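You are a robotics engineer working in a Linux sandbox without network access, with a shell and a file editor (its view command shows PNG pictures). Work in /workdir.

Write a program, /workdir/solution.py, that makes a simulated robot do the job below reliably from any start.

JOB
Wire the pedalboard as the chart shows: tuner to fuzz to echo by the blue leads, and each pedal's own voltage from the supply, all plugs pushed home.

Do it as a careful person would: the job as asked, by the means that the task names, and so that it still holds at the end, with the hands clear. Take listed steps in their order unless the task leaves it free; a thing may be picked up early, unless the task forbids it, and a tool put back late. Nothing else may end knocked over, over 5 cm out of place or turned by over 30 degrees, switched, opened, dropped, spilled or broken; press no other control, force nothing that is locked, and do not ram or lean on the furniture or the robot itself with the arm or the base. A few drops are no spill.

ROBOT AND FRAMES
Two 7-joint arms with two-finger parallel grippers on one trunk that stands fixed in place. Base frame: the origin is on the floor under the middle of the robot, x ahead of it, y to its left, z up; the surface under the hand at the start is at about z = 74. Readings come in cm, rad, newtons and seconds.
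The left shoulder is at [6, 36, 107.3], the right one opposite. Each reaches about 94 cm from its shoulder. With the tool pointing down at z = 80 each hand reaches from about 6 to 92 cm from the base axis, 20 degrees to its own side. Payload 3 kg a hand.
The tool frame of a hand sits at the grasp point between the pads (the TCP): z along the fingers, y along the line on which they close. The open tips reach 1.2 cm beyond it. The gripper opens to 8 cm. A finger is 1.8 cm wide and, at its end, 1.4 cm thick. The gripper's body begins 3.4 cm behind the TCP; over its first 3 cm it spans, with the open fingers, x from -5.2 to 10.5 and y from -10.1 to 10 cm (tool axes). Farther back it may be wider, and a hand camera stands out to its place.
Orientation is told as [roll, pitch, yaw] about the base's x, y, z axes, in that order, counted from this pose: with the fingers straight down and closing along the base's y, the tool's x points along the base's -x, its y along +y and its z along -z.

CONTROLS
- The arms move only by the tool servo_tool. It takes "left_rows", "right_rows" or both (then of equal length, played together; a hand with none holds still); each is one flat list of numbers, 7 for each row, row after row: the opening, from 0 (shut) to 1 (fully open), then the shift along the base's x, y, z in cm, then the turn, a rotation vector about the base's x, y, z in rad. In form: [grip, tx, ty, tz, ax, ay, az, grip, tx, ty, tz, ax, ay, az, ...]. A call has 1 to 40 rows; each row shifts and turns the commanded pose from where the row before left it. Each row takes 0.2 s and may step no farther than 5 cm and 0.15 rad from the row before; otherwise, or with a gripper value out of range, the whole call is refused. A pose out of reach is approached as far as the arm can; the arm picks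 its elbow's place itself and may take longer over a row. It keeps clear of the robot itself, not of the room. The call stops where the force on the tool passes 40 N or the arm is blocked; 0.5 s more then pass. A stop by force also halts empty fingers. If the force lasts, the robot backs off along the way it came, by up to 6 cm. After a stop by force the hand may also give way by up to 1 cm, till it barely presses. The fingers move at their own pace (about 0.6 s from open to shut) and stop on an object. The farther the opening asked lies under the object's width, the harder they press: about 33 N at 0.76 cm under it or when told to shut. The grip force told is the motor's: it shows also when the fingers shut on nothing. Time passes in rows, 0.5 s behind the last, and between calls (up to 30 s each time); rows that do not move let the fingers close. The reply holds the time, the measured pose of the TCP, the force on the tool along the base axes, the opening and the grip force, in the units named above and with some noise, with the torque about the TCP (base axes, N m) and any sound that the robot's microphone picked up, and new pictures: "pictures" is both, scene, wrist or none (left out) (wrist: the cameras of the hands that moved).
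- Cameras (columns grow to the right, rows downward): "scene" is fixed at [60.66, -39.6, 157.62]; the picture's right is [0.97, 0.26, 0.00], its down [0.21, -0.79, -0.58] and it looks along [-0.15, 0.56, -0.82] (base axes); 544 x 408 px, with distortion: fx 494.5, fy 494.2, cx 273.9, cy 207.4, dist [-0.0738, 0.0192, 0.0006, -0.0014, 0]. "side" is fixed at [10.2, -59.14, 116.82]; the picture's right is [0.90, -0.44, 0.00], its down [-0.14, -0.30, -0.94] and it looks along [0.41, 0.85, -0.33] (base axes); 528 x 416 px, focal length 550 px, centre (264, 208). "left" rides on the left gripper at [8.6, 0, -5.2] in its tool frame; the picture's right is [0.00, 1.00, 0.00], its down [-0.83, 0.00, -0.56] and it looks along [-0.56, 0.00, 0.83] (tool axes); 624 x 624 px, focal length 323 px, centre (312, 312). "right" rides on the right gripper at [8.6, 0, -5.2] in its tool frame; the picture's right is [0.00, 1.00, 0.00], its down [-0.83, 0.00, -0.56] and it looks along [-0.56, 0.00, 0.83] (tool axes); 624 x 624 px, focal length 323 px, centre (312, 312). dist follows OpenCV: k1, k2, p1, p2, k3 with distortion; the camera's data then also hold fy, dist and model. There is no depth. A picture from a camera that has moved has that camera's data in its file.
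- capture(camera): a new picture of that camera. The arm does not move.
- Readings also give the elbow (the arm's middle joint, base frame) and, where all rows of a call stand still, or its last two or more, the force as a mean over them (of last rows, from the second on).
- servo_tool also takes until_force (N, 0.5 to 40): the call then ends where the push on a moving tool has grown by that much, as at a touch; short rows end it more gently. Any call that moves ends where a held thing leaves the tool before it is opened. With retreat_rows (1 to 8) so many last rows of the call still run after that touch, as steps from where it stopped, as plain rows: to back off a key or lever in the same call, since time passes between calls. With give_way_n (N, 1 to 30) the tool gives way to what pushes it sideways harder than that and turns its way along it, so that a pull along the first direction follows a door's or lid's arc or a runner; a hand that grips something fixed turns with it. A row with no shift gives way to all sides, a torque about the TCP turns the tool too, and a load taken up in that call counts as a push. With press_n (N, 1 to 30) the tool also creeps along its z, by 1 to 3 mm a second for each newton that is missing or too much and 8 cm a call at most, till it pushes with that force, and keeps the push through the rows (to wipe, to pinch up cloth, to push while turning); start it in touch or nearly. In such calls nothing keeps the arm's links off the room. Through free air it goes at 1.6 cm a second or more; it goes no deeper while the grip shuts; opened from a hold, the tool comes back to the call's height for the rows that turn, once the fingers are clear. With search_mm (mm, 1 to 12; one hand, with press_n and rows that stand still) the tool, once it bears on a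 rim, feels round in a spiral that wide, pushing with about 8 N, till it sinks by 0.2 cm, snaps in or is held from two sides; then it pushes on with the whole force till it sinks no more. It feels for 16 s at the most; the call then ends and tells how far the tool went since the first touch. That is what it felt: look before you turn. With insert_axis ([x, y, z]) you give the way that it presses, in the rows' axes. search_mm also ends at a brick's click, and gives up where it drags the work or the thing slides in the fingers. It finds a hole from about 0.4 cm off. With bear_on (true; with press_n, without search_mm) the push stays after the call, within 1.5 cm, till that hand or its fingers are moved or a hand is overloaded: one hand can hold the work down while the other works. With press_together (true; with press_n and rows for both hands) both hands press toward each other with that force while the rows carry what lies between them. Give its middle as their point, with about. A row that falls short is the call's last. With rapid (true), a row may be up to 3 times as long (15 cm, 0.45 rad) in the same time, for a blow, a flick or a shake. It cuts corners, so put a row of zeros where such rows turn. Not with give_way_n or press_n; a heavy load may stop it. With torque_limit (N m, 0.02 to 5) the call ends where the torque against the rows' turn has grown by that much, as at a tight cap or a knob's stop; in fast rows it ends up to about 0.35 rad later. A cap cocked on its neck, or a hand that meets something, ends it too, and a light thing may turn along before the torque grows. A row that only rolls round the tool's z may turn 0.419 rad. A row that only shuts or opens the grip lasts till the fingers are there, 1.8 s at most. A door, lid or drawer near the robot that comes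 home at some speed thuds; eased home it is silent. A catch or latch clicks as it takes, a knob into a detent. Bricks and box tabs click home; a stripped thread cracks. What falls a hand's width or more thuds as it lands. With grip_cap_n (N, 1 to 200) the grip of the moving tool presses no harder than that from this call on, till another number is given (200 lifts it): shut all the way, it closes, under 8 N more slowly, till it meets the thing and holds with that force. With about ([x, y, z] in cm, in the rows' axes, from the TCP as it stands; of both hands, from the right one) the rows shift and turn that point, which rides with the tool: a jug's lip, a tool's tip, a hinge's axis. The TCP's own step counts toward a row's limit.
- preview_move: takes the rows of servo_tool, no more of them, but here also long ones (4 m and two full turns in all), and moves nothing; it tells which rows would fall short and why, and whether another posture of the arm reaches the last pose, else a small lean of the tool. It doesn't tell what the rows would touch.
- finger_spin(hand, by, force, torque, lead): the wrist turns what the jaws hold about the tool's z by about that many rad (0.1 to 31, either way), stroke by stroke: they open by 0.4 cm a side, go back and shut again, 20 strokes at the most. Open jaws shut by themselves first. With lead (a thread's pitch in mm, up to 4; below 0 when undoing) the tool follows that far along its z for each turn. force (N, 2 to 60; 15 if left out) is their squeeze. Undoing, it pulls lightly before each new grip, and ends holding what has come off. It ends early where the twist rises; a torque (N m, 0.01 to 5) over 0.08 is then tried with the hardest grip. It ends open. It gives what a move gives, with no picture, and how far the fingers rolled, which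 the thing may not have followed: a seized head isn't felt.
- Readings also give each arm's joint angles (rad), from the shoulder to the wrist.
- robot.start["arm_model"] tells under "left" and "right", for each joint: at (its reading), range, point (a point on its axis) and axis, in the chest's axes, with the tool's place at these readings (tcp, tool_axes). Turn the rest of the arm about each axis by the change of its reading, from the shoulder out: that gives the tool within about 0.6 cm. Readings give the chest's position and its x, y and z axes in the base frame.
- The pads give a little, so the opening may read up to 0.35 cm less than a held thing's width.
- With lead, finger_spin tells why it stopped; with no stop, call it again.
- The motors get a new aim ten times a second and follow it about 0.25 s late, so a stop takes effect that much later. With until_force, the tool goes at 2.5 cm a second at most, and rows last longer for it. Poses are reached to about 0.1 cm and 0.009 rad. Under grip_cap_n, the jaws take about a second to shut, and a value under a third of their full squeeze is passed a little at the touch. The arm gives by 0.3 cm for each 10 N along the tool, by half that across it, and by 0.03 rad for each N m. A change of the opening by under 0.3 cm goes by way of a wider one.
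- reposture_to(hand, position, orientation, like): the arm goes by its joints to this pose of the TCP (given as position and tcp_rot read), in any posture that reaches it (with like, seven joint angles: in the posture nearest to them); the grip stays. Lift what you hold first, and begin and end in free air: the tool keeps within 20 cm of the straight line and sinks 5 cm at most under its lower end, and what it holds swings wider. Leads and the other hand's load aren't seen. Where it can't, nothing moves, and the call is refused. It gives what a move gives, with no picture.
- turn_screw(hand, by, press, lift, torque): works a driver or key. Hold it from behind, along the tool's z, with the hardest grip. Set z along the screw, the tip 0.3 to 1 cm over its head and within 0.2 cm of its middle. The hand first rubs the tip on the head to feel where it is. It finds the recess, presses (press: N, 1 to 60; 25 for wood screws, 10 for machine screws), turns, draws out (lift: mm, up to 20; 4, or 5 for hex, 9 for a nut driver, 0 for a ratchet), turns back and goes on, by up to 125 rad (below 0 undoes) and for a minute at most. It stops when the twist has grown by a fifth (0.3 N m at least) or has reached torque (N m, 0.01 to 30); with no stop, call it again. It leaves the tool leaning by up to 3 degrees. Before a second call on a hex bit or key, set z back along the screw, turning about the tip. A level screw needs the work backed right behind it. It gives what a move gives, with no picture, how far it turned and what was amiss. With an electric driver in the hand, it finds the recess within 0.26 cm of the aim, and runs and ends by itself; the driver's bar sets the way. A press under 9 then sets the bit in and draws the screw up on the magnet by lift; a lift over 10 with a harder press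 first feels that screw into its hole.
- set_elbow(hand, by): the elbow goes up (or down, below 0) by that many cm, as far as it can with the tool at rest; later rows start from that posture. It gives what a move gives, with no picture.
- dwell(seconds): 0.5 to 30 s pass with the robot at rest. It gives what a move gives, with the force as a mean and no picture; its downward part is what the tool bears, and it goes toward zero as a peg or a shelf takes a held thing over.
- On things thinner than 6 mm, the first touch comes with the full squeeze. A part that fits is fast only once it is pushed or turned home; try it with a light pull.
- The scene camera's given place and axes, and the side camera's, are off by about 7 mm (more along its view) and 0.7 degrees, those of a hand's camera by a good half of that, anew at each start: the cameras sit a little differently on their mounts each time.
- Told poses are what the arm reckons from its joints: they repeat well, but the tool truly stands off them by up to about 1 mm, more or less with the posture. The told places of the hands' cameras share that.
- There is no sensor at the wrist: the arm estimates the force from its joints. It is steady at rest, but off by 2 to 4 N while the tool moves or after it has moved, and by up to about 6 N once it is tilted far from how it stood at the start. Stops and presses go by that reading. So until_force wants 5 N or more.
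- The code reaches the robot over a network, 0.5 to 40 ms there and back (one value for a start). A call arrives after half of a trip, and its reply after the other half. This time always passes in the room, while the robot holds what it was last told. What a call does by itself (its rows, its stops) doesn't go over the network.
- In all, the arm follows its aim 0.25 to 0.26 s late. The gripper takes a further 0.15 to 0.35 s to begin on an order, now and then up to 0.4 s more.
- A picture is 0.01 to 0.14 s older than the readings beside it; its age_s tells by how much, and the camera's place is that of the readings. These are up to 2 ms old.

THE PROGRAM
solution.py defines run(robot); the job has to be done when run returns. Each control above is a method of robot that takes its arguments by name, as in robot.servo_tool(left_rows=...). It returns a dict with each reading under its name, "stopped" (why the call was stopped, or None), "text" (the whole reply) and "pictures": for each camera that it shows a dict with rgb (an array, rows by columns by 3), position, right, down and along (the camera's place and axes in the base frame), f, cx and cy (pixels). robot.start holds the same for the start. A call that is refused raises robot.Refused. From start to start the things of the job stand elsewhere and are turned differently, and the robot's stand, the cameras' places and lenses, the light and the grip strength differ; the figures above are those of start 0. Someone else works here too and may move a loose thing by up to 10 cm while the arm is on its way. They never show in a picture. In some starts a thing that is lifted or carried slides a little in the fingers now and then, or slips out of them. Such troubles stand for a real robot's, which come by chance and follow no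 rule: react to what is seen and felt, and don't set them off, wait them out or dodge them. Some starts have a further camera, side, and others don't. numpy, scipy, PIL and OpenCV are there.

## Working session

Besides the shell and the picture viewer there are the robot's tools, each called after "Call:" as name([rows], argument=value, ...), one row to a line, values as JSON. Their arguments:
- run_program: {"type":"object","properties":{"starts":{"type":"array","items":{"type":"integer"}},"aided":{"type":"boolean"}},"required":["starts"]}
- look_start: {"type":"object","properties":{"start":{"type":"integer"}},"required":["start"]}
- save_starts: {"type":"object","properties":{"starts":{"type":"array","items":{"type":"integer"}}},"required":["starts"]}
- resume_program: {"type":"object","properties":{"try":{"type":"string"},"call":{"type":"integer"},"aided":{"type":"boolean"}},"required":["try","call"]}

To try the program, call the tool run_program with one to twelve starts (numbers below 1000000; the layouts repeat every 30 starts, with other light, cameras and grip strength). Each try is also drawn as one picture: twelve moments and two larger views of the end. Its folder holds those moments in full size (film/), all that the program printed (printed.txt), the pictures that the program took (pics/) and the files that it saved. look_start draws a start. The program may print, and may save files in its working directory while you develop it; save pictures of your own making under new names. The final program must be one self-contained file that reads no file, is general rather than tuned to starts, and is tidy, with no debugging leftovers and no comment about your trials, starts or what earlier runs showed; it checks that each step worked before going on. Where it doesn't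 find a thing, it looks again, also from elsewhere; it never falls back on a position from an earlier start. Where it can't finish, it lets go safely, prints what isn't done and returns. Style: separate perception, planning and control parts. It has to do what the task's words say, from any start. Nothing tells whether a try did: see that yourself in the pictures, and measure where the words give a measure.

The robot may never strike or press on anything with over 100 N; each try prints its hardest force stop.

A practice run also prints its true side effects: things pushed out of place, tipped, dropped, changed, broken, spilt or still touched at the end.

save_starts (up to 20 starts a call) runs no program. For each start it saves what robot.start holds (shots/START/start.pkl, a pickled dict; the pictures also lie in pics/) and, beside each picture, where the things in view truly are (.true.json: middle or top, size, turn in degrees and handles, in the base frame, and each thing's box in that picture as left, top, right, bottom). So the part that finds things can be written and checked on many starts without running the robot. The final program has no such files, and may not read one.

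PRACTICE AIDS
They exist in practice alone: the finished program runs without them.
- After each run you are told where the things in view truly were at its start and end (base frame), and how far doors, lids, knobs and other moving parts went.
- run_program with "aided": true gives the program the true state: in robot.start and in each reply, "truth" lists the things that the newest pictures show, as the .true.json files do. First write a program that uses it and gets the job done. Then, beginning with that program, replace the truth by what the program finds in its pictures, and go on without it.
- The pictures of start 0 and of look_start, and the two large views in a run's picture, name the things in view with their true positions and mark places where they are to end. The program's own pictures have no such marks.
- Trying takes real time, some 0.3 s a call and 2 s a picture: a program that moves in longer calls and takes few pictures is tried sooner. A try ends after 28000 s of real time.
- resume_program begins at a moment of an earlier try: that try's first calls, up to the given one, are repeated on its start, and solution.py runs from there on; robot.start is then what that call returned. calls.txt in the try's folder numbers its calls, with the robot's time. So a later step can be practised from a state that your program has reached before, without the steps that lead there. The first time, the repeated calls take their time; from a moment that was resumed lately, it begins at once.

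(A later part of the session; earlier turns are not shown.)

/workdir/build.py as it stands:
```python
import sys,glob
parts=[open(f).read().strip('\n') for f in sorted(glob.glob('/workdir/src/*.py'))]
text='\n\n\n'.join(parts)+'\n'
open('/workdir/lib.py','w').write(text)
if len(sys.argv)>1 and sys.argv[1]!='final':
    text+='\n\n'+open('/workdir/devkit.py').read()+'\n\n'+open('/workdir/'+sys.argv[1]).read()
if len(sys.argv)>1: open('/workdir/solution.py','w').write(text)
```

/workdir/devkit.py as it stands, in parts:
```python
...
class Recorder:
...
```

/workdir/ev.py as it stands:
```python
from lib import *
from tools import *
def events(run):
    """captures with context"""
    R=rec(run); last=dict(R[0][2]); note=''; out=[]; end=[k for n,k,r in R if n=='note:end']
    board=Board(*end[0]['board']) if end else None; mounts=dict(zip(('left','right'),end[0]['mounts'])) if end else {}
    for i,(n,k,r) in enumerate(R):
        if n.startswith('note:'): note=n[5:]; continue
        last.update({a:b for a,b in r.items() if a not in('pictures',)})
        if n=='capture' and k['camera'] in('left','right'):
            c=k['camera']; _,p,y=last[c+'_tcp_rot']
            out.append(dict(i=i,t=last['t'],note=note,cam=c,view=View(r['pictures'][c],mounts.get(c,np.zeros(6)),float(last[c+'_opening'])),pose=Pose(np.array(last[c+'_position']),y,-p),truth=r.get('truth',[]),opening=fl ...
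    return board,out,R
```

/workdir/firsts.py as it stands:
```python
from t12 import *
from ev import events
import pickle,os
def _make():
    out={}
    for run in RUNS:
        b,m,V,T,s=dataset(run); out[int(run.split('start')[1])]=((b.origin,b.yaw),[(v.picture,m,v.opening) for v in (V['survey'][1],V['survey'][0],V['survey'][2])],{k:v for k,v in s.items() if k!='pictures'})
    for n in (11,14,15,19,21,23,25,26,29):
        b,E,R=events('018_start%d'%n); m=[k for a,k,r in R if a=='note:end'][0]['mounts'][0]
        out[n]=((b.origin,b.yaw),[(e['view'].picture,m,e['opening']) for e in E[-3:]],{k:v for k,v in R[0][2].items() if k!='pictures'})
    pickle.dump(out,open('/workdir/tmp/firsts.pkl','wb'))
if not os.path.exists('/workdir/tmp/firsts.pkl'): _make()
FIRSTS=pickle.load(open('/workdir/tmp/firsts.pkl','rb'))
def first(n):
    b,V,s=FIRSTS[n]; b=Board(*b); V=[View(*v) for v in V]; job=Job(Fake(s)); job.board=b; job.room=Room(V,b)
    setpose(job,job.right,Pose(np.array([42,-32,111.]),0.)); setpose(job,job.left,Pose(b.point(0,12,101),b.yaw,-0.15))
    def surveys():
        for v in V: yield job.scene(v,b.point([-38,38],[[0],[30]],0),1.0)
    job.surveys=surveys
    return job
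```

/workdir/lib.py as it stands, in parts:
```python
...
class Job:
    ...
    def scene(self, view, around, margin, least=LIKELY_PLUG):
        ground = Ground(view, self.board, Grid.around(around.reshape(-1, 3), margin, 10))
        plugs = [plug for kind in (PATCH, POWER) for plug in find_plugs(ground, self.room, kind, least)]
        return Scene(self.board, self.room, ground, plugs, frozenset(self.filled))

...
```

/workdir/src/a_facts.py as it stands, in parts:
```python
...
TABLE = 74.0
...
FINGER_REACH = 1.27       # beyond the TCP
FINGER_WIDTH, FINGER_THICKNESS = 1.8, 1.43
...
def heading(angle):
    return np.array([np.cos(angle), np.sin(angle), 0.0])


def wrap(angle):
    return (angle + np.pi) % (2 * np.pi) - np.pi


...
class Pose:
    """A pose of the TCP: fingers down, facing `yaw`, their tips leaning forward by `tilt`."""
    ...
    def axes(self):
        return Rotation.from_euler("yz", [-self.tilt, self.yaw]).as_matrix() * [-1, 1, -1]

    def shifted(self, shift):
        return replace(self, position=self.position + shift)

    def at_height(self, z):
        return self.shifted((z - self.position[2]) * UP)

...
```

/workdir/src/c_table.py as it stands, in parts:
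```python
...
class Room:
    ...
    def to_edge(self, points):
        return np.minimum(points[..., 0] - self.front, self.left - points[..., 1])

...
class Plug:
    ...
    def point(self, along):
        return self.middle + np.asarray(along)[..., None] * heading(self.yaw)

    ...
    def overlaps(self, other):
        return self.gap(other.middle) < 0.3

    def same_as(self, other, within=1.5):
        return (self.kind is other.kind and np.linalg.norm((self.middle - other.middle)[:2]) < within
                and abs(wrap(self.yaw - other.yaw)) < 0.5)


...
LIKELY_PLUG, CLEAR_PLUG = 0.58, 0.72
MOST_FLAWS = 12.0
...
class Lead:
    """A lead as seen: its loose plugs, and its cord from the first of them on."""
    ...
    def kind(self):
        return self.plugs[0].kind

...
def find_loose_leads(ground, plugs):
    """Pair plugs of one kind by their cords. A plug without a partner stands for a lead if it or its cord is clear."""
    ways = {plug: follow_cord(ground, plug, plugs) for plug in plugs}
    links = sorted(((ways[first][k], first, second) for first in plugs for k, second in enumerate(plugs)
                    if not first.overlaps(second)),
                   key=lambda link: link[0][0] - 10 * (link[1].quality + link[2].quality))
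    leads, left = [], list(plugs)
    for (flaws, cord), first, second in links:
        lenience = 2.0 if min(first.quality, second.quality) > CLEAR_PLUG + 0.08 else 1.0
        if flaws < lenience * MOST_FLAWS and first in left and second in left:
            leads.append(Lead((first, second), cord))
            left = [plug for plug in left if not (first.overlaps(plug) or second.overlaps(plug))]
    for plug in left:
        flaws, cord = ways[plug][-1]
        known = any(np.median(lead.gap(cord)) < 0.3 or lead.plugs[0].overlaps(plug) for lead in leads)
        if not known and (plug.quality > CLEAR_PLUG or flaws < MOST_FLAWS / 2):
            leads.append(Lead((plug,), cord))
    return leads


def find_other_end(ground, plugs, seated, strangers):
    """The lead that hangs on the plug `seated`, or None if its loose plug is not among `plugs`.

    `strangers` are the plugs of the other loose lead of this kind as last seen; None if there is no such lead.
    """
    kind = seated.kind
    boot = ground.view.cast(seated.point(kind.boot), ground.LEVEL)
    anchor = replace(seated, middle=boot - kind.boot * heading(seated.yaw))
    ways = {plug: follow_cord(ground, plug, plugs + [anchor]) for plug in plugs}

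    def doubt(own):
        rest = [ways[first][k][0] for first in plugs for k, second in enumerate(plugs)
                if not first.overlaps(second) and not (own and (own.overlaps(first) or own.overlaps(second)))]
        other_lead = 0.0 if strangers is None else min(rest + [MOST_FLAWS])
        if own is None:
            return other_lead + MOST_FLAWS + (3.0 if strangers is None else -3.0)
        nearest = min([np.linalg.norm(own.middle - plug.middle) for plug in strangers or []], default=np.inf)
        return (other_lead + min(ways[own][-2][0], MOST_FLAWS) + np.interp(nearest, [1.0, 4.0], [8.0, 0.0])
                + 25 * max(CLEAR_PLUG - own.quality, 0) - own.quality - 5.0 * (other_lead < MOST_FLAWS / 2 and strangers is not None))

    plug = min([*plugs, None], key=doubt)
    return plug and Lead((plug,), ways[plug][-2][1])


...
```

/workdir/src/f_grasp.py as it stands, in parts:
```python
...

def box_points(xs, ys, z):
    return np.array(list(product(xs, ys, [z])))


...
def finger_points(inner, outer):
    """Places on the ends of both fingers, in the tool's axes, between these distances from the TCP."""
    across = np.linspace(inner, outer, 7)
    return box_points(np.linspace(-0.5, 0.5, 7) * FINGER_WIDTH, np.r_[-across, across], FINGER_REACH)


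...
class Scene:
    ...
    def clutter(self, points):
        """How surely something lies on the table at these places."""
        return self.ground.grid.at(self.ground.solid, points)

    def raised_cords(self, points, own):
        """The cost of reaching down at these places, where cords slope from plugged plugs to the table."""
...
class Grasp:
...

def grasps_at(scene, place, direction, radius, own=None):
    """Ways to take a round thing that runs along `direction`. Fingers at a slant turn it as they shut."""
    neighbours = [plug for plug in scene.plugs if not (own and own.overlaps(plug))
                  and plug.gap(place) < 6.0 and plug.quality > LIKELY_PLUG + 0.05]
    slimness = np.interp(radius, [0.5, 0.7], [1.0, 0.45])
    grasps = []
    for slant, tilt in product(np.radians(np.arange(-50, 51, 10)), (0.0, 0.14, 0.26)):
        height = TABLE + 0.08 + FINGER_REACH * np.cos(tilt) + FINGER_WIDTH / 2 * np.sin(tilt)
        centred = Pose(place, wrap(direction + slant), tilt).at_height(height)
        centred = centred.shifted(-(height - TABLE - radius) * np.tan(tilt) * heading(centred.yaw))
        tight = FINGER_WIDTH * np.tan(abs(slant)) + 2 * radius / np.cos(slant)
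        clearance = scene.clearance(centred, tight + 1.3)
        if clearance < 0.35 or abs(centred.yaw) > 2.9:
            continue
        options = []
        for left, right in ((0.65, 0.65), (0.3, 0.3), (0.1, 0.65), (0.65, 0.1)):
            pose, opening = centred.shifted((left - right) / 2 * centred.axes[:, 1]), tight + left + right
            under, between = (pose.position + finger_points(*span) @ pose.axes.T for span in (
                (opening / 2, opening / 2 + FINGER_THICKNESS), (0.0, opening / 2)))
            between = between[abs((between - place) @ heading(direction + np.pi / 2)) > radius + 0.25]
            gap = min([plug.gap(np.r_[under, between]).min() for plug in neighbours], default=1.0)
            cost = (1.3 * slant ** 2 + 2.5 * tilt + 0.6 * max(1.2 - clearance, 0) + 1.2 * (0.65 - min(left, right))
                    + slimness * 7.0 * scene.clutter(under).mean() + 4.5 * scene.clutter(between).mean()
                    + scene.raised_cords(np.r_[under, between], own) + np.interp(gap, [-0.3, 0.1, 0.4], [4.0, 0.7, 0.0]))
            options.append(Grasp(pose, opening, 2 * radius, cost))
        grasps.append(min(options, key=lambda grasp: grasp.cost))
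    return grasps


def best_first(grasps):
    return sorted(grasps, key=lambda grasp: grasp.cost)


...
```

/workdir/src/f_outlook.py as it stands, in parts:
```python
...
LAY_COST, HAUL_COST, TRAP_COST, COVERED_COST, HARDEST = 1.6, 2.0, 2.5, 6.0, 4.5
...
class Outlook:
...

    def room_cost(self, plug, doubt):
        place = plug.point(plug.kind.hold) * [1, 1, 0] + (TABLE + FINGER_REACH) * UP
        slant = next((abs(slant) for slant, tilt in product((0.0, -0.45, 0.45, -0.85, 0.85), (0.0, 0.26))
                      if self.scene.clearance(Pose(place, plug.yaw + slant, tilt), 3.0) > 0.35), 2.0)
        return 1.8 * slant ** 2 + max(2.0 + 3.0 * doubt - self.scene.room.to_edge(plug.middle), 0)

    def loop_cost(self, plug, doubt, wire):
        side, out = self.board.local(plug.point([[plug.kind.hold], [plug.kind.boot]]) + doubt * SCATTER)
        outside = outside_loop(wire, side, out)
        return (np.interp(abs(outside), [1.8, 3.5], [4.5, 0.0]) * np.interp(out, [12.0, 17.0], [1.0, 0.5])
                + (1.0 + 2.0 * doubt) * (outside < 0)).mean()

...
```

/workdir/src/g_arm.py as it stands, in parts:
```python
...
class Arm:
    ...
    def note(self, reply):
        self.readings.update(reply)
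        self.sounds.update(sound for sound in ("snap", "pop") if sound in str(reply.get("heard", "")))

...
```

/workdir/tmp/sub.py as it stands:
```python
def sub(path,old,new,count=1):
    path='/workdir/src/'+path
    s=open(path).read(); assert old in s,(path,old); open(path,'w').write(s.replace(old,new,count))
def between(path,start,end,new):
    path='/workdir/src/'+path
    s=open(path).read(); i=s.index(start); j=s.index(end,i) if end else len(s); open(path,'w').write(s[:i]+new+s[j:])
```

```bash
cd /workdir && python build.py && time python t13.py
```

```text
0 a2a2u2u2 l 8.7 blue -23,8 c1.0>LAY land 20 1s | C-1(8,12)[0.0 0.0 0.4] B-1(11,21)[0.0 2.5 2.4] D-1(-14,12)[0.0 0.4 0.2] A+1(17,8)[0.0 0.0 0.3]
1 a2a2u2u2 l 12.7 black -25,10 c0.7>LAY land 20 1s | B-1(-14,4)[4.5 0.0 0.1] D-1(9,10)[1.3 2.5 0.6] C+1(17,8)[0.0 0.5 0.2] A+1(16,18)[0.0 0.4 0.5]
2 a2a2u2u2 l 5.6 blue -16,9 c0.3>LAY land 14 1s | C-1(-13,16)[0.0 0.9 0.4] B-1(17,8)[0.8 1.0 0.4] D-1(25,12)[0.0 0.0 0.2] A+1(23,18)[0.0 0.0 0.0]
3 a2a2u2u2 l 11.4 HAUL w0.6 -12,13 c0.7 by -3,3 3s | C-1(5,12)[0.0 1.8 1.0] B-1(-24,11)[4.5 0.0 1.2] D-1(-22,16)[0.0 2.8 0.2] A+1(12,16)[0.0 0.9 0.3]
4 a2a2u2u1u1 l 13.1 black 9,8 c2.1>LAY land 14 1s | B+1(-27,7)[0.0 1.8 0.6] D-1(-18,13)[0.0 2.5 0.6] C+1(11,8)[0.0 0.5 0.2] A+1(19,11)[0.0 1.0 0.4]
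5 a2a2u2u2 l 15.4 blue 15,18 c1.5>tuner out land 9 1s | lay(-13,8)>-16[4.5 0.0] lay(23,10)>20[0.4 2.5] C-1(-9,12)[0.0 0.0 0.4] B-1(-13,8)[0.0 0.0 0.4] D-1(23,8)[0.0 0.1 0.2]
6 a2a1a1u2u2 l 9.3 blue 19,16 c0.0>LAY land 14 1s | lay(26,5)>25[0.4 1.8] B+1(-15,12)[0.0 0.0 0.0] C+1(-11,20)[0.0 1.6 1.1] D-1(28,8)[0.5 0.0 0.6] A+1(11,9)[0.0 0.0 0.0]
7 a2a2u2u2 l 6.1 black 16,11 c1.2>LAY land 20 1s | B+1(13,18)[0.0 0.0 0.0] C+1(17,8)[0.0 0.0 0.2] A+1(-25,11)[0.0 2.5 0.4] D-1(-23,19)[0.0 0.0 0.2]
8 a2a2u2u2 l 8.0 black -20,14 c0.4>LAY land 14 1s | lay(-17,8)>-22[1.3 0.0] C-1(4,14)[0.0 0.0 0.4] B-1(-19,8)[0.0 0.0 0.4] D-1(17,8)[0.0 0.5 0.2] A+1(14,16)[0.0 0.0 1.7]
9 a2a2u2u2 l 13.8 blue -8,12 c0.1>LAY land 25 1s | D+1(-9,19)[0.0 1.8 1.1] B+1(22,8)[3.7 0.5 1.1] C+1(14,5)[1.3 2.5 0.2] A+1(23,12)[0.0 0.0 0.0]
11 a2a2u2u2 l 13.3 HAUL w0.6 -3,6 c1.0 by -6,6 1s | lay(20,15)>20[0.0 0.0] lay(10,8)>7[3.4 0.1] B-1(-21,2)[4.5 0.0 0.1] C+1(4,8)[1.8 0.0 0.2] D-1(-24,13)[0.0 0.0 0.2] A+1(17,9)[0.0 0.0 0.1]
14 a2a2u2u2 l 12.7 black -25,13 c0.3>LAY land 20 1s | lay(-16,6)>-16[4.5 0.3] C-1(13,11)[0.4 0.0 0.4] A-1(6,23)[0.0 0.5 2.6] B-1(-13,8)[0.0 0.0 0.4] D-1(23,8)[0.0 0.1 0.2]
15 a2a2u2u2 l 6.8 black 20,9 c1.0>LAY land 20 1s | C+1(-6,23)[1.0 0.0 0.4] B-1(-13,8)[0.4 1.4 0.4] D-1(23,8)[0.0 0.5 0.2] A+1(23,19)[0.0 0.0 0.0]
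16 a2a1u2u2 l 13.2 blue 10,19 c0.4>LAY land 20 1s | lay(-4,19)>7[0.0 0.8] B+1(-18,8)[1.3 0.0 0.2] C+1(4,8)[1.8 0.0 0.4] A+1(17,9)[0.7 0.5 1.2] D-1(29,10)[0.0 2.5 0.2]
19 a2a2u2u2 l 18.2 blue -14,10 c1.1>echo in land -4 1s | D-1(24,7)[0.4 0.0 2.6] lay(16,14)>20[0.4 2.5] C+1(-5,18)[2.4 3.6 0.2] A+1(17,8)[0.0 0.0 0.0]
20 a2a2u2u2 l 7.8 blue -11,9 c1.6>LAY land -16 1s | C-1(18,9)[1.3 0.0 0.4] B-1(-13,8)[0.1 0.5 0.9] D-1(-25,16)[0.0 1.1 0.2] A+1(21,13)[0.0 0.0 0.2]
21 a2a2u2u2 l 8.2 black 10,8 c1.8>LAY land 14 1s | B+1(-26,7)[0.0 0.0 0.3] C+1(11,9)[0.0 0.5 0.2] D-1(-25,11)[0.0 0.0 0.2] A+1(18,14)[0.0 2.5 0.8]
23 a2a2u2u2 l 7.6 blue -16,10 c0.5>LAY land -16 1s | B-1(9,18)[0.8 0.0 0.2] C+1(17,10)[0.4 0.1 0.2] A+1(-19,9)[0.0 0.0 0.9] D-1(-28,3)[0.4 2.4 0.2]
25 a2a2u2u2 l 16.5 HAUL w0.6 -19,9 c0.7 by -3,3 2s | lay(16,13)>20[0.0 6.0] A-1(5,19)[0.0 0.5 1.2] C+1(-17,20)[0.0 0.0 0.7] B-1(-17,4)[4.5 2.5 0.4] D-1(23,8)[0.0 0.1 0.2]
26 a2a2u2u2 l 16.6 blue 23,15 c0.0>LAY land 25 1s | lay(16,10)>14[0.0 1.8] B+1(-17,9)[1.3 0.0 0.5] D-1(-8,16)[4.5 2.5 2.6] C+1(11,8)[0.0 0.0 0.2] A+1(22,8)[0.0 0.0 0.0]
29 a2a2u2u2 l 9.2 blue -18,13 c0.1>LAY land -16 1s | lay(18,7)>20[1.3 0.0] B+1(11,12)[0.0 0.0 0.0] C+1(17,8)[0.0 0.0 0.2] A+1(-19,9)[0.0 0.5 0.6] D-1(-25,18)[0.0 1.4 0.2]
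real	0m26.053s
user	0m48.840s
sys	0m0.638s
```

```bash
cd /workdir && cat tmp/leads.py; python tmp/leads.py 1 3 5 11 14 25 4 6
```

```text
import sys; sys.path.insert(0,'/workdir')
from firsts import *
from multiprocessing import Pool
def draw(job,sc,leads,label):
    b=job.board; S,O=np.meshgrid(np.arange(34,-34,-0.11),np.arange(-2,27,0.11)); v=sc.ground.view
    im=np.uint8(255*(v.sample(v.rgb,b.point(S,O,74.6))/255)**0.7)
    f=lambda p:(int((34-b.local(np.r_[p[:2],0])[0])/0.11),int((b.local(np.r_[p[:2],0])[1]+2)/0.11))
    for p in sc.plugs:
        cv2.arrowedLine(im,f(p.middle),f(p.point(p.kind.tip+1.5)),(255,0,0),1); cv2.putText(im,'%.0f'%(100*p.quality),f(p.point(p.kind.tip+2.5)),0,0.4,(255,255,255),1)
    for l,c in zip(leads,[(0,255,0),(255,255,0),(255,0,255),(0,255,255),(255,128,0),(255,255,255)]*2):
        for q in l.cord[::2]: cv2.circle(im,f(q),1,c,-1)
        for p in l.plugs: cv2.circle(im,f(p.middle),4,c,1 if len(l.plugs)==1 else -1)
    cv2.putText(im,label,(5,20),0,0.6,(255,255,0),2); return im
def one(n):
    job=first(n); sights=[]
    for sc in job.surveys():
        leads=job.loose_leads(sc); sights.append((sum(len(l.plugs)==2 for l in leads),sc,leads))
        if sights[-1][0]>=4: break
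    _,sc,leads=max(sights,key=lambda s:s[0])
    cov=['%d<%d'%(i,j) for i,a in enumerate(leads) for j,c in enumerate(leads) if a.kind is not c.kind and lies_under(sc.ground,a,c)]
    return draw(job,sc,leads,'%d %s %s'%(n,[s[0] for s in sights],' '.join(cov)))
if __name__=='__main__':
    with Pool(2) as p: sheet(p.map(one,[int(a) for a in sys.argv[1:]] or sorted(FIRSTS)),3,'tmp/a.png',1.0)
```

View /workdir/tmp/a.png

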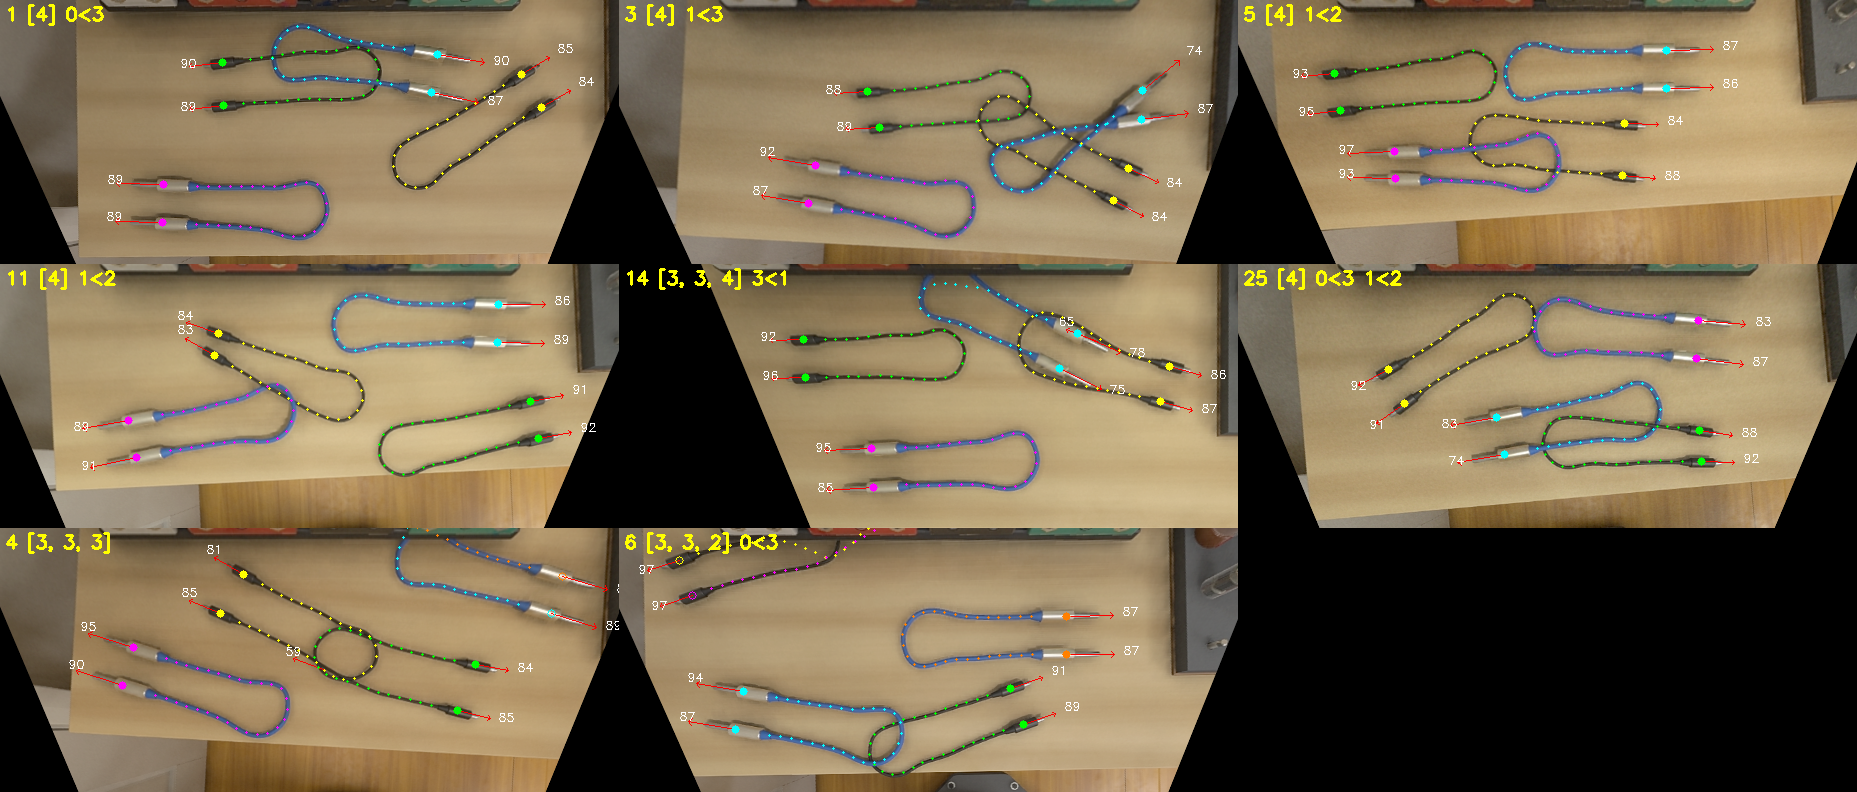

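```bash
cd /workdir && PYTHONPATH=tmp python - <<'E'
from sub import *
between('f_grasp.py','def grasps_at(','def best_first','''def stances(scene, place, direction, radius):
    """How the hand fits over a round thing that runs along `direction`, the most upright and square way first.

    Each is a grasp whose fingers just touch the thing. Fingers at a slant turn it as they shut.
    """
    for cost, slant, tilt in STANCES:
        height = TABLE + 0.08 + FINGER_REACH * np.cos(tilt) + FINGER_WIDTH / 2 * np.sin(tilt)
        pose = Pose(place, wrap(direction + slant), tilt).at_height(height)
        pose = pose.shifted(-(height - TABLE - radius) * np.tan(tilt) * heading(pose.yaw))
        opening = FINGER_WIDTH * np.tan(abs(slant)) + 2 * radius / np.cos(slant)
        clearance = scene.clearance(pose, opening + 1.3)
        if clearance >= 0.35 and abs(pose.yaw) < 2.9:
            yield Grasp(pose, opening, 2 * radius, cost + 0.6 * max(1.2 - clearance, 0))


def grasps_at(scene, place, direction, radius, own=None):
    """Ways to take a round thing, each weighed by what else lies under and between the fingers."""
    neighbours = [plug for plug in scene.plugs if not (own and own.overlaps(plug))
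                  and plug.gap(place) < 6.0 and plug.quality > LIKELY_PLUG + 0.05]
    slimness = np.interp(radius, [0.5, 0.7], [1.0, 0.45])

    def widened(stance, left, right):
        pose = stance.pose.shifted((left - right) / 2 * stance.pose.axes[:, 1])
        opening = stance.opening + left + right
        under, between = (pose.position + finger_points(*span) @ pose.axes.T for span in (
            (opening / 2, opening / 2 + FINGER_THICKNESS), (0.0, opening / 2)))
        between = between[abs((between - place) @ heading(direction + np.pi / 2)) > radius + 0.25]
        gap = min([plug.gap(np.r_[under, between]).min() for plug in neighbours], default=1.0)
        return Grasp(pose, opening, stance.width, stance.cost + 1.2 * (0.65 - min(left, right))
                     + slimness * 7.0 * scene.clutter(under).mean() + 4.5 * scene.clutter(between).mean()
                     + scene.raised_cords(np.r_[under, between], own)
                     + np.interp(gap, [-0.3, 0.1, 0.4], [4.0, 0.7, 0.0]))

    return [best_first(widened(stance, *spare) for spare in ((0.65, 0.65), (0.3, 0.3), (0.1, 0.65), (0.65, 0.1)))[0]
            for stance in stances(scene, place, direction, radius)]


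''')
sub('f_grasp.py','''

def box_points''','''STANCES = sorted((1.3 * slant ** 2 + 2.5 * tilt, slant, tilt)
                 for slant, tilt in product(np.radians(np.arange(-50, 51, 10)), (0.0, 0.14, 0.26)))


def box_points''')
between('f_outlook.py','    def room_cost','    def loop_cost','''    def room_cost(self, plug, doubt):
        stance = next(stances(self.scene, plug.point(plug.kind.hold - 0.3), plug.yaw, plug.kind.radius), None)
        return (stance.cost if stance else HARDEST) + max(2.0 + 3.0 * doubt - self.scene.room.to_edge(plug.middle), 0)

''')
between('c_table.py','    for plug in left:\n        flaws, cord','def find_other_end','''    halves = []
    for plug in left:
        flaws, cord = ways[plug][-1]
        known = any(np.median(lead.gap(cord)) < 0.3 or lead.plugs[0].overlaps(plug) for lead in leads + halves)
        if not known and (plug.quality > CLEAR_PLUG or flaws < MOST_FLAWS / 2):
            halves.append(Lead((plug,), cord))
    if len(leads) == 1 and len(halves) == 2 and halves[0].plugs[0].same_as(halves[1].plugs[0], within=7.0):
        first, second = halves
        return leads + [Lead(first.plugs + second.plugs, np.r_[first.cord[:23], second.cord[22::-1]])]
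    return leads + halves


''')
E
cat > dev.py <<'E'
MOST_TROUBLES=7
class _Enough(BaseException): pass
def run(robot):
    import builtins
    robot=Recorder(robot); job=Job(robot); t0=_time.time(); n=[0]
    def log(*a):
        text=' '.join(map(str,a)); robot.note(text,filled=[s.name for s in job.filled],board=job.board and (job.board.origin,job.board.yaw))
        if text.startswith('  push True'): return
        for x,y in (('Taking a ',''),(' plug to ','>'),(' with the ',' '),(' hand.',''),('a better place','LAY'),('the force on the tool changed by as much as was asked','touch')): text=text.replace(x,y)
        builtins.print('%.0f'%job.readings['t'],text[:110],flush=True)
        n[0]+=text.startswith(('Trouble','Laying','Drawing'))+0.5*('LAY' in text)
        if n[0]>MOST_TROUBLES: raise _Enough()
    globals()['print']=log
    try: job.run()
    except _Enough: pass
    finally:
        job.robot.note('end',board=(job.board.origin,job.board.yaw),mounts=(job.left.mount,job.right.mount))
        builtins.print('real %.0f cpu %.0f'%(_time.time()-t0,_time.process_time()),{k:int(v) for k,v in robot.real.items()},len(job.filled))
E
python build.py dev.py && time python t13.py
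```

```text
0 a2a2u2u2 l 9.2 blue -23,8 c1.1>LAY land 20 1s | C-1(8,12)[0.0 0.0 0.5] B-1(11,21)[0.0 2.5 2.3] D-1(-14,12)[0.0 0.5 0.4] A+1(17,8)[0.0 0.0 0.3]
1 a2a2u2u2 l 13.2 black -25,10 c0.7>LAY land 20 2s | B-1(-14,4)[4.5 0.0 0.1] D-1(9,10)[1.4 2.5 0.8] C+1(17,8)[0.0 0.5 0.4] A+1(16,18)[0.0 0.4 0.5]
2 a2a2u2u2 l 6.1 blue -16,9 c0.3>LAY land 14 1s | C-1(-13,16)[0.0 0.9 0.5] B-1(17,8)[0.8 1.0 0.4] D-1(25,12)[0.0 0.0 0.6] A+1(23,18)[0.0 0.0 0.0]
3 a2a2u2u2 l 11.9 HAUL w0.6 -26,11 c0.8 by 4,-0 3s | C-1(5,12)[0.0 1.8 1.0] B-1(-24,11)[4.5 0.0 1.2] D-1(-22,16)[0.0 2.8 0.4] A+1(12,16)[0.0 0.9 0.3]
4 a2a2u2u2 l 10.8 blue 18,12 c0.0>LAY land 20 1s | lay(10,7)>7[0.7 1.8] C-1(-18,13)[0.0 0.0 0.5] B-1(-28,3)[0.6 0.0 0.4] D-1(10,8)[0.4 2.5 0.4] A+1(17,8)[0.0 0.0 0.4]
5 a2a2u2u2 l 13.2 blue 15,18 c1.5>LAY land 14 1s | lay(-13,8)>-16[2.1 0.0] D+1(-8,17)[0.0 0.0 0.9] B+1(11,8)[0.8 0.5 0.4] C+1(23,6)[0.5 0.0 0.4] A+1(-19,9)[0.3 2.5 0.0]
6 a2a2u2u2 l 5.5 blue 19,16 c0.0>LAY land 14 1s | B+1(-15,12)[0.0 0.0 0.0] C+1(-11,20)[0.0 1.6 1.3] D-1(26,5)[0.3 0.0 0.8] A+1(11,9)[0.0 0.0 0.0]
7 a2a2u2u2 l 6.5 black 16,11 c1.2>LAY land 20 1s | A-1(11,21)[0.0 0.0 1.2] C-1(-23,19)[0.0 0.0 0.5] B-1(-23,7)[0.9 0.0 0.4] D-1(23,8)[0.0 0.1 0.6]
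8 a2a2u2u2 l 8.5 blue -16,8 c1.9>LAY land 14 1s | lay(-20,14)>-22[0.0 0.0] C-1(4,14)[0.0 0.0 0.5] B-1(17,8)[0.0 0.5 0.4] D-1(-19,8)[0.0 0.0 0.4] A+1(14,16)[0.0 0.0 1.7]
9 a2a2u2u2 l 14.5 blue -8,12 c0.1>LAY land 25 1s | D+1(-9,19)[0.0 1.8 1.1] B+1(22,8)[3.7 0.5 1.1] C+1(14,5)[1.8 2.5 0.4] A+1(23,12)[0.0 0.0 0.0]
11 a2a2u2u2 l 13.9 HAUL w0.6 -3,6 c1.0 by -6,6 1s | lay(20,15)>20[0.0 0.0] lay(10,8)>7[3.3 0.1] B-1(-21,2)[4.5 0.0 0.1] C+1(4,8)[1.8 0.0 0.4] D-1(-24,13)[0.0 0.0 0.4] A+1(17,9)[0.0 0.0 0.1]
14 a2a2u2u2 l 14.0 black -25,13 c0.3>LAY land 20 2s | lay(-16,6)>-16[4.5 0.3] C-1(13,11)[0.8 0.0 0.5] A-1(6,23)[0.0 0.5 2.6] B-1(-13,8)[0.0 0.0 0.4] D-1(23,8)[0.4 0.1 0.4]
15 a2a2u2u2 l 7.5 black 20,9 c1.0>LAY land 20 1s | C+1(-6,23)[1.0 0.0 0.5] B-1(-13,8)[0.4 1.4 0.4] D-1(23,8)[0.0 0.5 0.7] A+1(23,19)[0.0 0.0 0.0]
16 a2a1u2u2 l 14.4 blue -17,8 c1.5>LAY land 20 1s | A-1(12,19)[0.0 0.0 2.0] C+1(-4,19)[0.0 3.3 0.7] B-1(23,8)[0.8 0.6 0.4] D-1(29,10)[0.0 2.5 1.0]
19 a2a2u2u2 l 17.8 blue -14,10 c1.1>echo in land -4 1s | D-1(24,7)[0.4 0.0 2.1] lay(16,14)>20[0.4 2.5] C+1(-5,18)[2.4 3.6 0.4] A+1(17,8)[0.0 0.0 0.0]
20 a2a2u2u2 l 8.4 blue -11,9 c1.6>LAY land -16 1s | C-1(18,9)[1.6 0.0 0.5] B-1(-13,8)[0.1 0.5 0.9] D-1(-25,16)[0.0 1.1 0.4] A+1(21,13)[0.0 0.0 0.2]
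21 a2a2u2u2 l 9.2 black 10,8 c1.8>LAY land 14 1s | B+1(-26,7)[0.4 0.0 0.3] C+1(11,9)[0.0 0.5 0.4] D-1(-25,11)[0.2 0.0 0.4] A+1(18,14)[0.0 2.5 0.8]
23 a2a2u2u2 l 8.6 blue -16,10 c0.5>LAY land -16 1s | B-1(9,18)[0.8 0.0 0.2] C+1(17,10)[0.5 0.1 0.4] A+1(-19,9)[0.0 0.0 0.9] D-1(-28,3)[0.8 2.4 0.4]
25 a2a2u2u2 l 17.0 HAUL w0.6 -19,9 c0.7 by -3,3 2s | lay(16,13)>20[0.0 6.0] A-1(5,19)[0.0 0.5 1.2] C+1(-17,20)[0.0 0.0 0.7] B-1(-17,4)[4.5 2.5 0.4] D-1(23,8)[0.0 0.1 0.4]
26 a2a2u2u2 l 16.8 blue 23,15 c0.0>LAY land 25 1s | lay(16,10)>14[0.4 1.8] B+1(-17,9)[1.5 0.0 0.5] D-1(-8,16)[4.5 2.5 1.9] C+1(11,8)[0.0 0.0 0.4] A+1(22,8)[0.0 0.0 0.0]
29 a2a2u2u2 l 10.1 blue -18,13 c0.1>LAY land -16 1s | lay(18,7)>20[1.7 0.0] B+1(11,12)[0.0 0.0 0.0] C+1(17,8)[0.0 0.0 0.4] A+1(-19,9)[0.0 0.5 0.6] D-1(-25,18)[0.0 1.4 0.4]
real	0m23.336s
user	0m44.224s
sys	0m0.494s
```

Call:
run_program(starts=[1,3,5], aided=true)

```text
start 1: the program ran to its end; ended at 480 s after 263 calls; force stops 0; side effects: none; picture: runs/019_start1/film.png
truly, at the start (base frame, cm): blue patch lead middle [49.8, 21.6, 74.3]; patch plug middle [48.3, 33.0, 74.7], turned -3.0 degrees; patch plug middle [52.5, 32.8, 74.7], turned -3.0 degrees; blue patch lead middle [66.4, 14.3, 74.4]; patch plug middle [66.4, 2.8, 74.7], turned 170.0 degrees; patch plug middle [62.3, 3.5, 74.7], turned 168.0 degrees; black power lead middle [64.3, 16.1, 74.4]; power plug middle [61.1, 26.3, 74.5], turned 6.0 degrees; power plug middle [65.8, 26.4, 74.6], turned 6.0 degrees; black power lead middle [57.0, 1.2, 74.3]; power plug middle [64.1, -6.4, 74.5], turned -148.0 degrees; power plug middle [60.6, -8.6, 74.5], turned -148.0 degrees; door lever middle [33.9, 55.1, 102.1], turned to -0.0 degrees (shut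 0.0, open 40.0); small valve middle [63.4, -18.4, 78.2], turned -30.0 degrees; rectifier valve middle [69.2, -18.4, 79.4], turned -65.0 degrees; fuse middle [57.5, -18.4, 76.0], turned -90.0 degrees
truly, at the end (base frame, cm): blue patch lead middle [48.7, 33.4, 75.9]; patch plug middle [60.0, 34.6, 77.8], turned -96.0 degrees; patch plug middle [59.5, 29.4, 77.8], turned -96.0 degrees; blue patch lead middle [47.1, 16.7, 77.2]; patch plug middle [58.3, 22.3, 77.8], turned -96.0 degrees; patch plug middle [57.2, 7.2, 77.8], turned -96.0 degrees; black power lead middle [45.1, 15.8, 68.6]; power plug middle [43.8, 17.3, 51.8], turned -6.0 degrees; power plug middle [57.1, 12.8, 77.8], turned -95.0 degrees; black power lead middle [53.1, 42.4, 68.3]; power plug middle [52.3, 43.4, 52.4], turned -68.0 degrees; power plug middle [57.4, 30.4, 74.6], turned -168.0 degrees; pedalboard middle [65.1, 18.4, 77.9], turned -96.0 degrees; pilot bulb middle [57.5, -23.6, 76.5], turned -90.0 degrees; fuse middle [57.5, -18.4, 76.0], turned -90.0 degrees; small valve middle [63.4, -23.6, 78.2], turned -70.0 degrees
truly, parts that move: door lever turns from 0 (shut) to 40 (open) degrees: -0 at the start, -0 to -0 on the way, -0 at the end
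18 black>LAY left
59 Drawing a lead into the open left
81 blue>echo in left
124 blue>fuzz out left
141   hold [-2.06  0.07  0.53 -0.02  0.44]
157 Drawing a lead into the open left
177 Trouble: the left hand did not get there: out of reach
183 The board has moved.
200 blue>LAY left
256 blue>tuner out left
306 blue>fuzz in left
342 Drawing a lead into the open left
367 Drawing a lead into the open left
387 The board has moved.
405 Drawing a lead into the open left
428 black>supply 9 V left
480 Laying the lead in supply 9 V again left
real 1401 cpu 41 {'reposture_to': 17, 'servo_tool': 1255, 'capture': 89} 5

start 3: the program ran to its end; ended at 308 s after 186 calls; force stops 0; side effects: pb board was pushed out of place; picture: runs/019_start3/film.png
truly, at the start (base frame, cm): blue patch lead middle [49.5, 21.2, 74.3]; patch plug middle [48.7, 32.8, 74.7], turned -7.0 degrees; patch plug middle [52.9, 32.3, 74.7], turned -7.0 degrees; blue patch lead middle [56.0, 6.8, 74.8]; patch plug middle [62.7, -2.7, 74.7], turned 42.0 degrees; patch plug middle [59.8, -2.8, 74.8], turned 11.0 degrees; black power lead middle [61.1, 16.2, 74.4]; power plug middle [57.5, 25.5, 74.6], turned 8.0 degrees; power plug middle [61.3, 27.0, 74.5], turned 8.0 degrees; black power lead middle [57.1, 8.0, 74.4]; power plug middle [54.6, -2.0, 74.5], turned 158.0 degrees; power plug middle [50.9, -0.6, 74.5], turned 156.0 degrees; door lever middle [33.9, 60.1, 102.1], turned to -0.0 degrees (shut 0.0, open 40.0); fuse middle [57.5, -13.4, 76.0], turned -90.0 degrees; pilot bulb middle [57.5, -18.6, 76.5], turned -90.0 degrees; small valve middle [63.4, -13.4, 78.2], turned -30.0 degrees
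truly, at the end (base frame, cm): blue patch lead middle [48.3, 21.6, 74.3]; patch plug middle [48.8, 32.9, 74.7], turned -14.0 degrees; patch plug middle [52.5, 32.5, 74.7], turned -11.0 degrees; blue patch lead middle [45.5, 37.4, 79.0]; patch plug middle [56.3, 31.8, 78.3], turned 81.0 degrees; patch plug middle [51.0, 29.0, 75.5], turned 147.0 degrees; black power lead middle [46.5, 34.0, 69.7]; power plug middle [46.7, 33.4, 52.6], turned 20.0 degrees; power plug middle [55.7, 35.8, 75.6], turned 77.0 degrees; black power lead middle [51.7, 32.9, 75.4]; power plug middle [52.4, 45.1, 74.8], turned -12.0 degrees; power plug middle [60.8, 37.9, 74.5], turned -47.0 degrees; pedalboard middle [61.4, 26.4, 78.1], turned -111.0 degrees; pilot bulb middle [57.5, -18.6, 76.5], turned -90.0 degrees; door lever middle [33.9, 60.1, 102.1], turned to -0.0 degrees (shut 0.0, open 40.0); small valve middle [63.4, -18.6, 78.2], turned -70.0 degrees
truly, parts that move: door lever turns from 0 (shut) to 40 (open) degrees: -0 at the start, -0 to -0 on the way, -0 at the end
18 Drawing a lead into the open left
39 blue>LAY left
80 black>LAY left
121 black>fuzz 9 V left
158 black>supply 9 V left
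188 blue>fuzz out left
240 blue>echo in left
256 Trouble: the lead is caught or has slipped out
268 The board has moved.
276 Trouble: the left camera does not find the sockets
280 A plug was heard to come out.
284   seats [0.91  inf  inf]
286 Trouble: the plug has come out of supply 9 V
288 Trouble: the plug has come out of fuzz out
291 Trouble: the plug has come out of fuzz 9 V
294 The board has moved.
308 Drawing a lead into the open left
real 997 cpu 30 {'reposture_to': 26, 'servo_tool': 870, 'capture': 72} 0

start 5: the program ran to its end; ended at 508 s after 239 calls; force stops 0; side effects: none; picture: runs/019_start5/film.png
truly, at the start (base frame, cm): blue patch lead middle [55.4, 23.1, 74.6]; patch plug middle [54.5, 34.5, 74.7], turned -5.0 degrees; patch plug middle [57.4, 34.3, 74.7], turned -2.0 degrees; blue patch lead middle [65.2, 15.4, 74.3]; patch plug middle [66.6, 4.0, 74.7], turned 176.0 degrees; patch plug middle [62.4, 4.3, 74.7], turned 176.0 degrees; black power lead middle [65.2, 30.1, 74.3]; power plug middle [62.4, 40.2, 74.5], turned 4.0 degrees; power plug middle [66.6, 40.5, 74.5], turned 4.0 degrees; black power lead middle [57.5, 19.4, 74.3]; power plug middle [58.8, 9.0, 74.5], turned 173.0 degrees; power plug middle [53.1, 9.5, 74.5], turned 170.0 degrees; door lever middle [38.9, 60.1, 102.1], turned to -0.0 degrees (shut 0.0, open 40.0); fuse middle [62.5, -13.4, 76.0], turned -90.0 degrees; pilot bulb middle [62.5, -18.6, 76.5], turned -90.0 degrees; door middle [10.0, 60.1, 99.9], turned to 0.0 degrees (shut 0.0, open 100.0)
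truly, at the end (base frame, cm): blue patch lead middle [60.4, 30.9, 76.0]; patch plug middle [71.6, 32.4, 77.8], turned -94.0 degrees; patch plug middle [71.3, 27.2, 77.8], turned -94.0 degrees; blue patch lead middle [71.1, 16.3, 74.3]; patch plug middle [69.0, 5.0, 74.7], turned 162.0 degrees; patch plug middle [67.1, 5.9, 74.7], turned 169.0 degrees; black power lead middle [54.8, 33.6, 75.0]; power plug middle [63.6, 39.9, 75.3], turned -70.0 degrees; power plug middle [64.9, 30.1, 74.6], turned -85.0 degrees; black power lead middle [60.4, 18.3, 76.0]; power plug middle [70.4, 23.7, 77.8], turned -94.0 degrees; power plug middle [69.5, 10.5, 77.8], turned -94.0 degrees; pedalboard middle [77.3, 16.4, 77.9], turned -94.0 degrees; wiring chart middle [96.2, 16.8, 87.7], turned -94.0 degrees; pilot bulb middle [62.5, -18.6, 76.5], turned -90.0 degrees; small valve middle [68.4, -18.6, 78.2], turned -70.0 degrees
truly, parts that move: door lever turns from 0 (shut) to 40 (open) degrees: -0 at the start, -0 to -0 on the way, -0 at the end; door turns from 0 (shut) to 100 (open) degrees: 0 at the start, 0 to 0 on the way, 0 at the end
22 blue>tuner out left
63 blue>fuzz in left
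91 black>LAY left
139 black>LAY left
186 black>LAY left
232 black>fuzz 9 V left
282 black>supply 9 V left
310 Drawing a lead into the open left
321 Trouble: the fingers shut to 0.00 cm, not to 0.64 cm
332 black>LAY left
384 black>LAY left
435 black>LAY left
491 black>LAY left
495 Trouble: the plug is not where it was seen
503 black>LAY left
508 Trouble: the plug is not where it was seen
real 1679 cpu 29 {'reposture_to': 13, 'servo_tool': 1570, 'capture': 69} 4
```

```bash
cd /workdir; cat tmp/lay2.py; python tmp/lay2.py 019_start1
```

```text
import sys; sys.path.insert(0,'/workdir')
from ev import *
ims=[]
for run in sys.argv[1:]:
    b,E,R=events(run); last=0
    for e in E:
        if e['pose'].position[2]>100 and e['t']>25 and abs(b.local(e['pose'].position)[0])<2 and e['t']-last>9:
            last=e['t']
            S,O=np.meshgrid(np.arange(36,-38,-0.125),np.arange(-4,28,0.125))
            im=e['view'].sample(e['view'].rgb,b.point(S,O,74.6))
            im=np.uint8(255*(im/255)**0.8)
            for s in range(-30,31,10):
                for d in (0,10,20): cv2.circle(im,(int((36-s)*8),int((d+4)*8)),2,(255,255,255),-1)
            cv2.putText(im,run[4:]+' t%.0f'%e['t'],(5,20),0,0.7,(255,255,0),2); ims.append(im)
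sheet(ims,4,'tmp/a.png',0.85)
```

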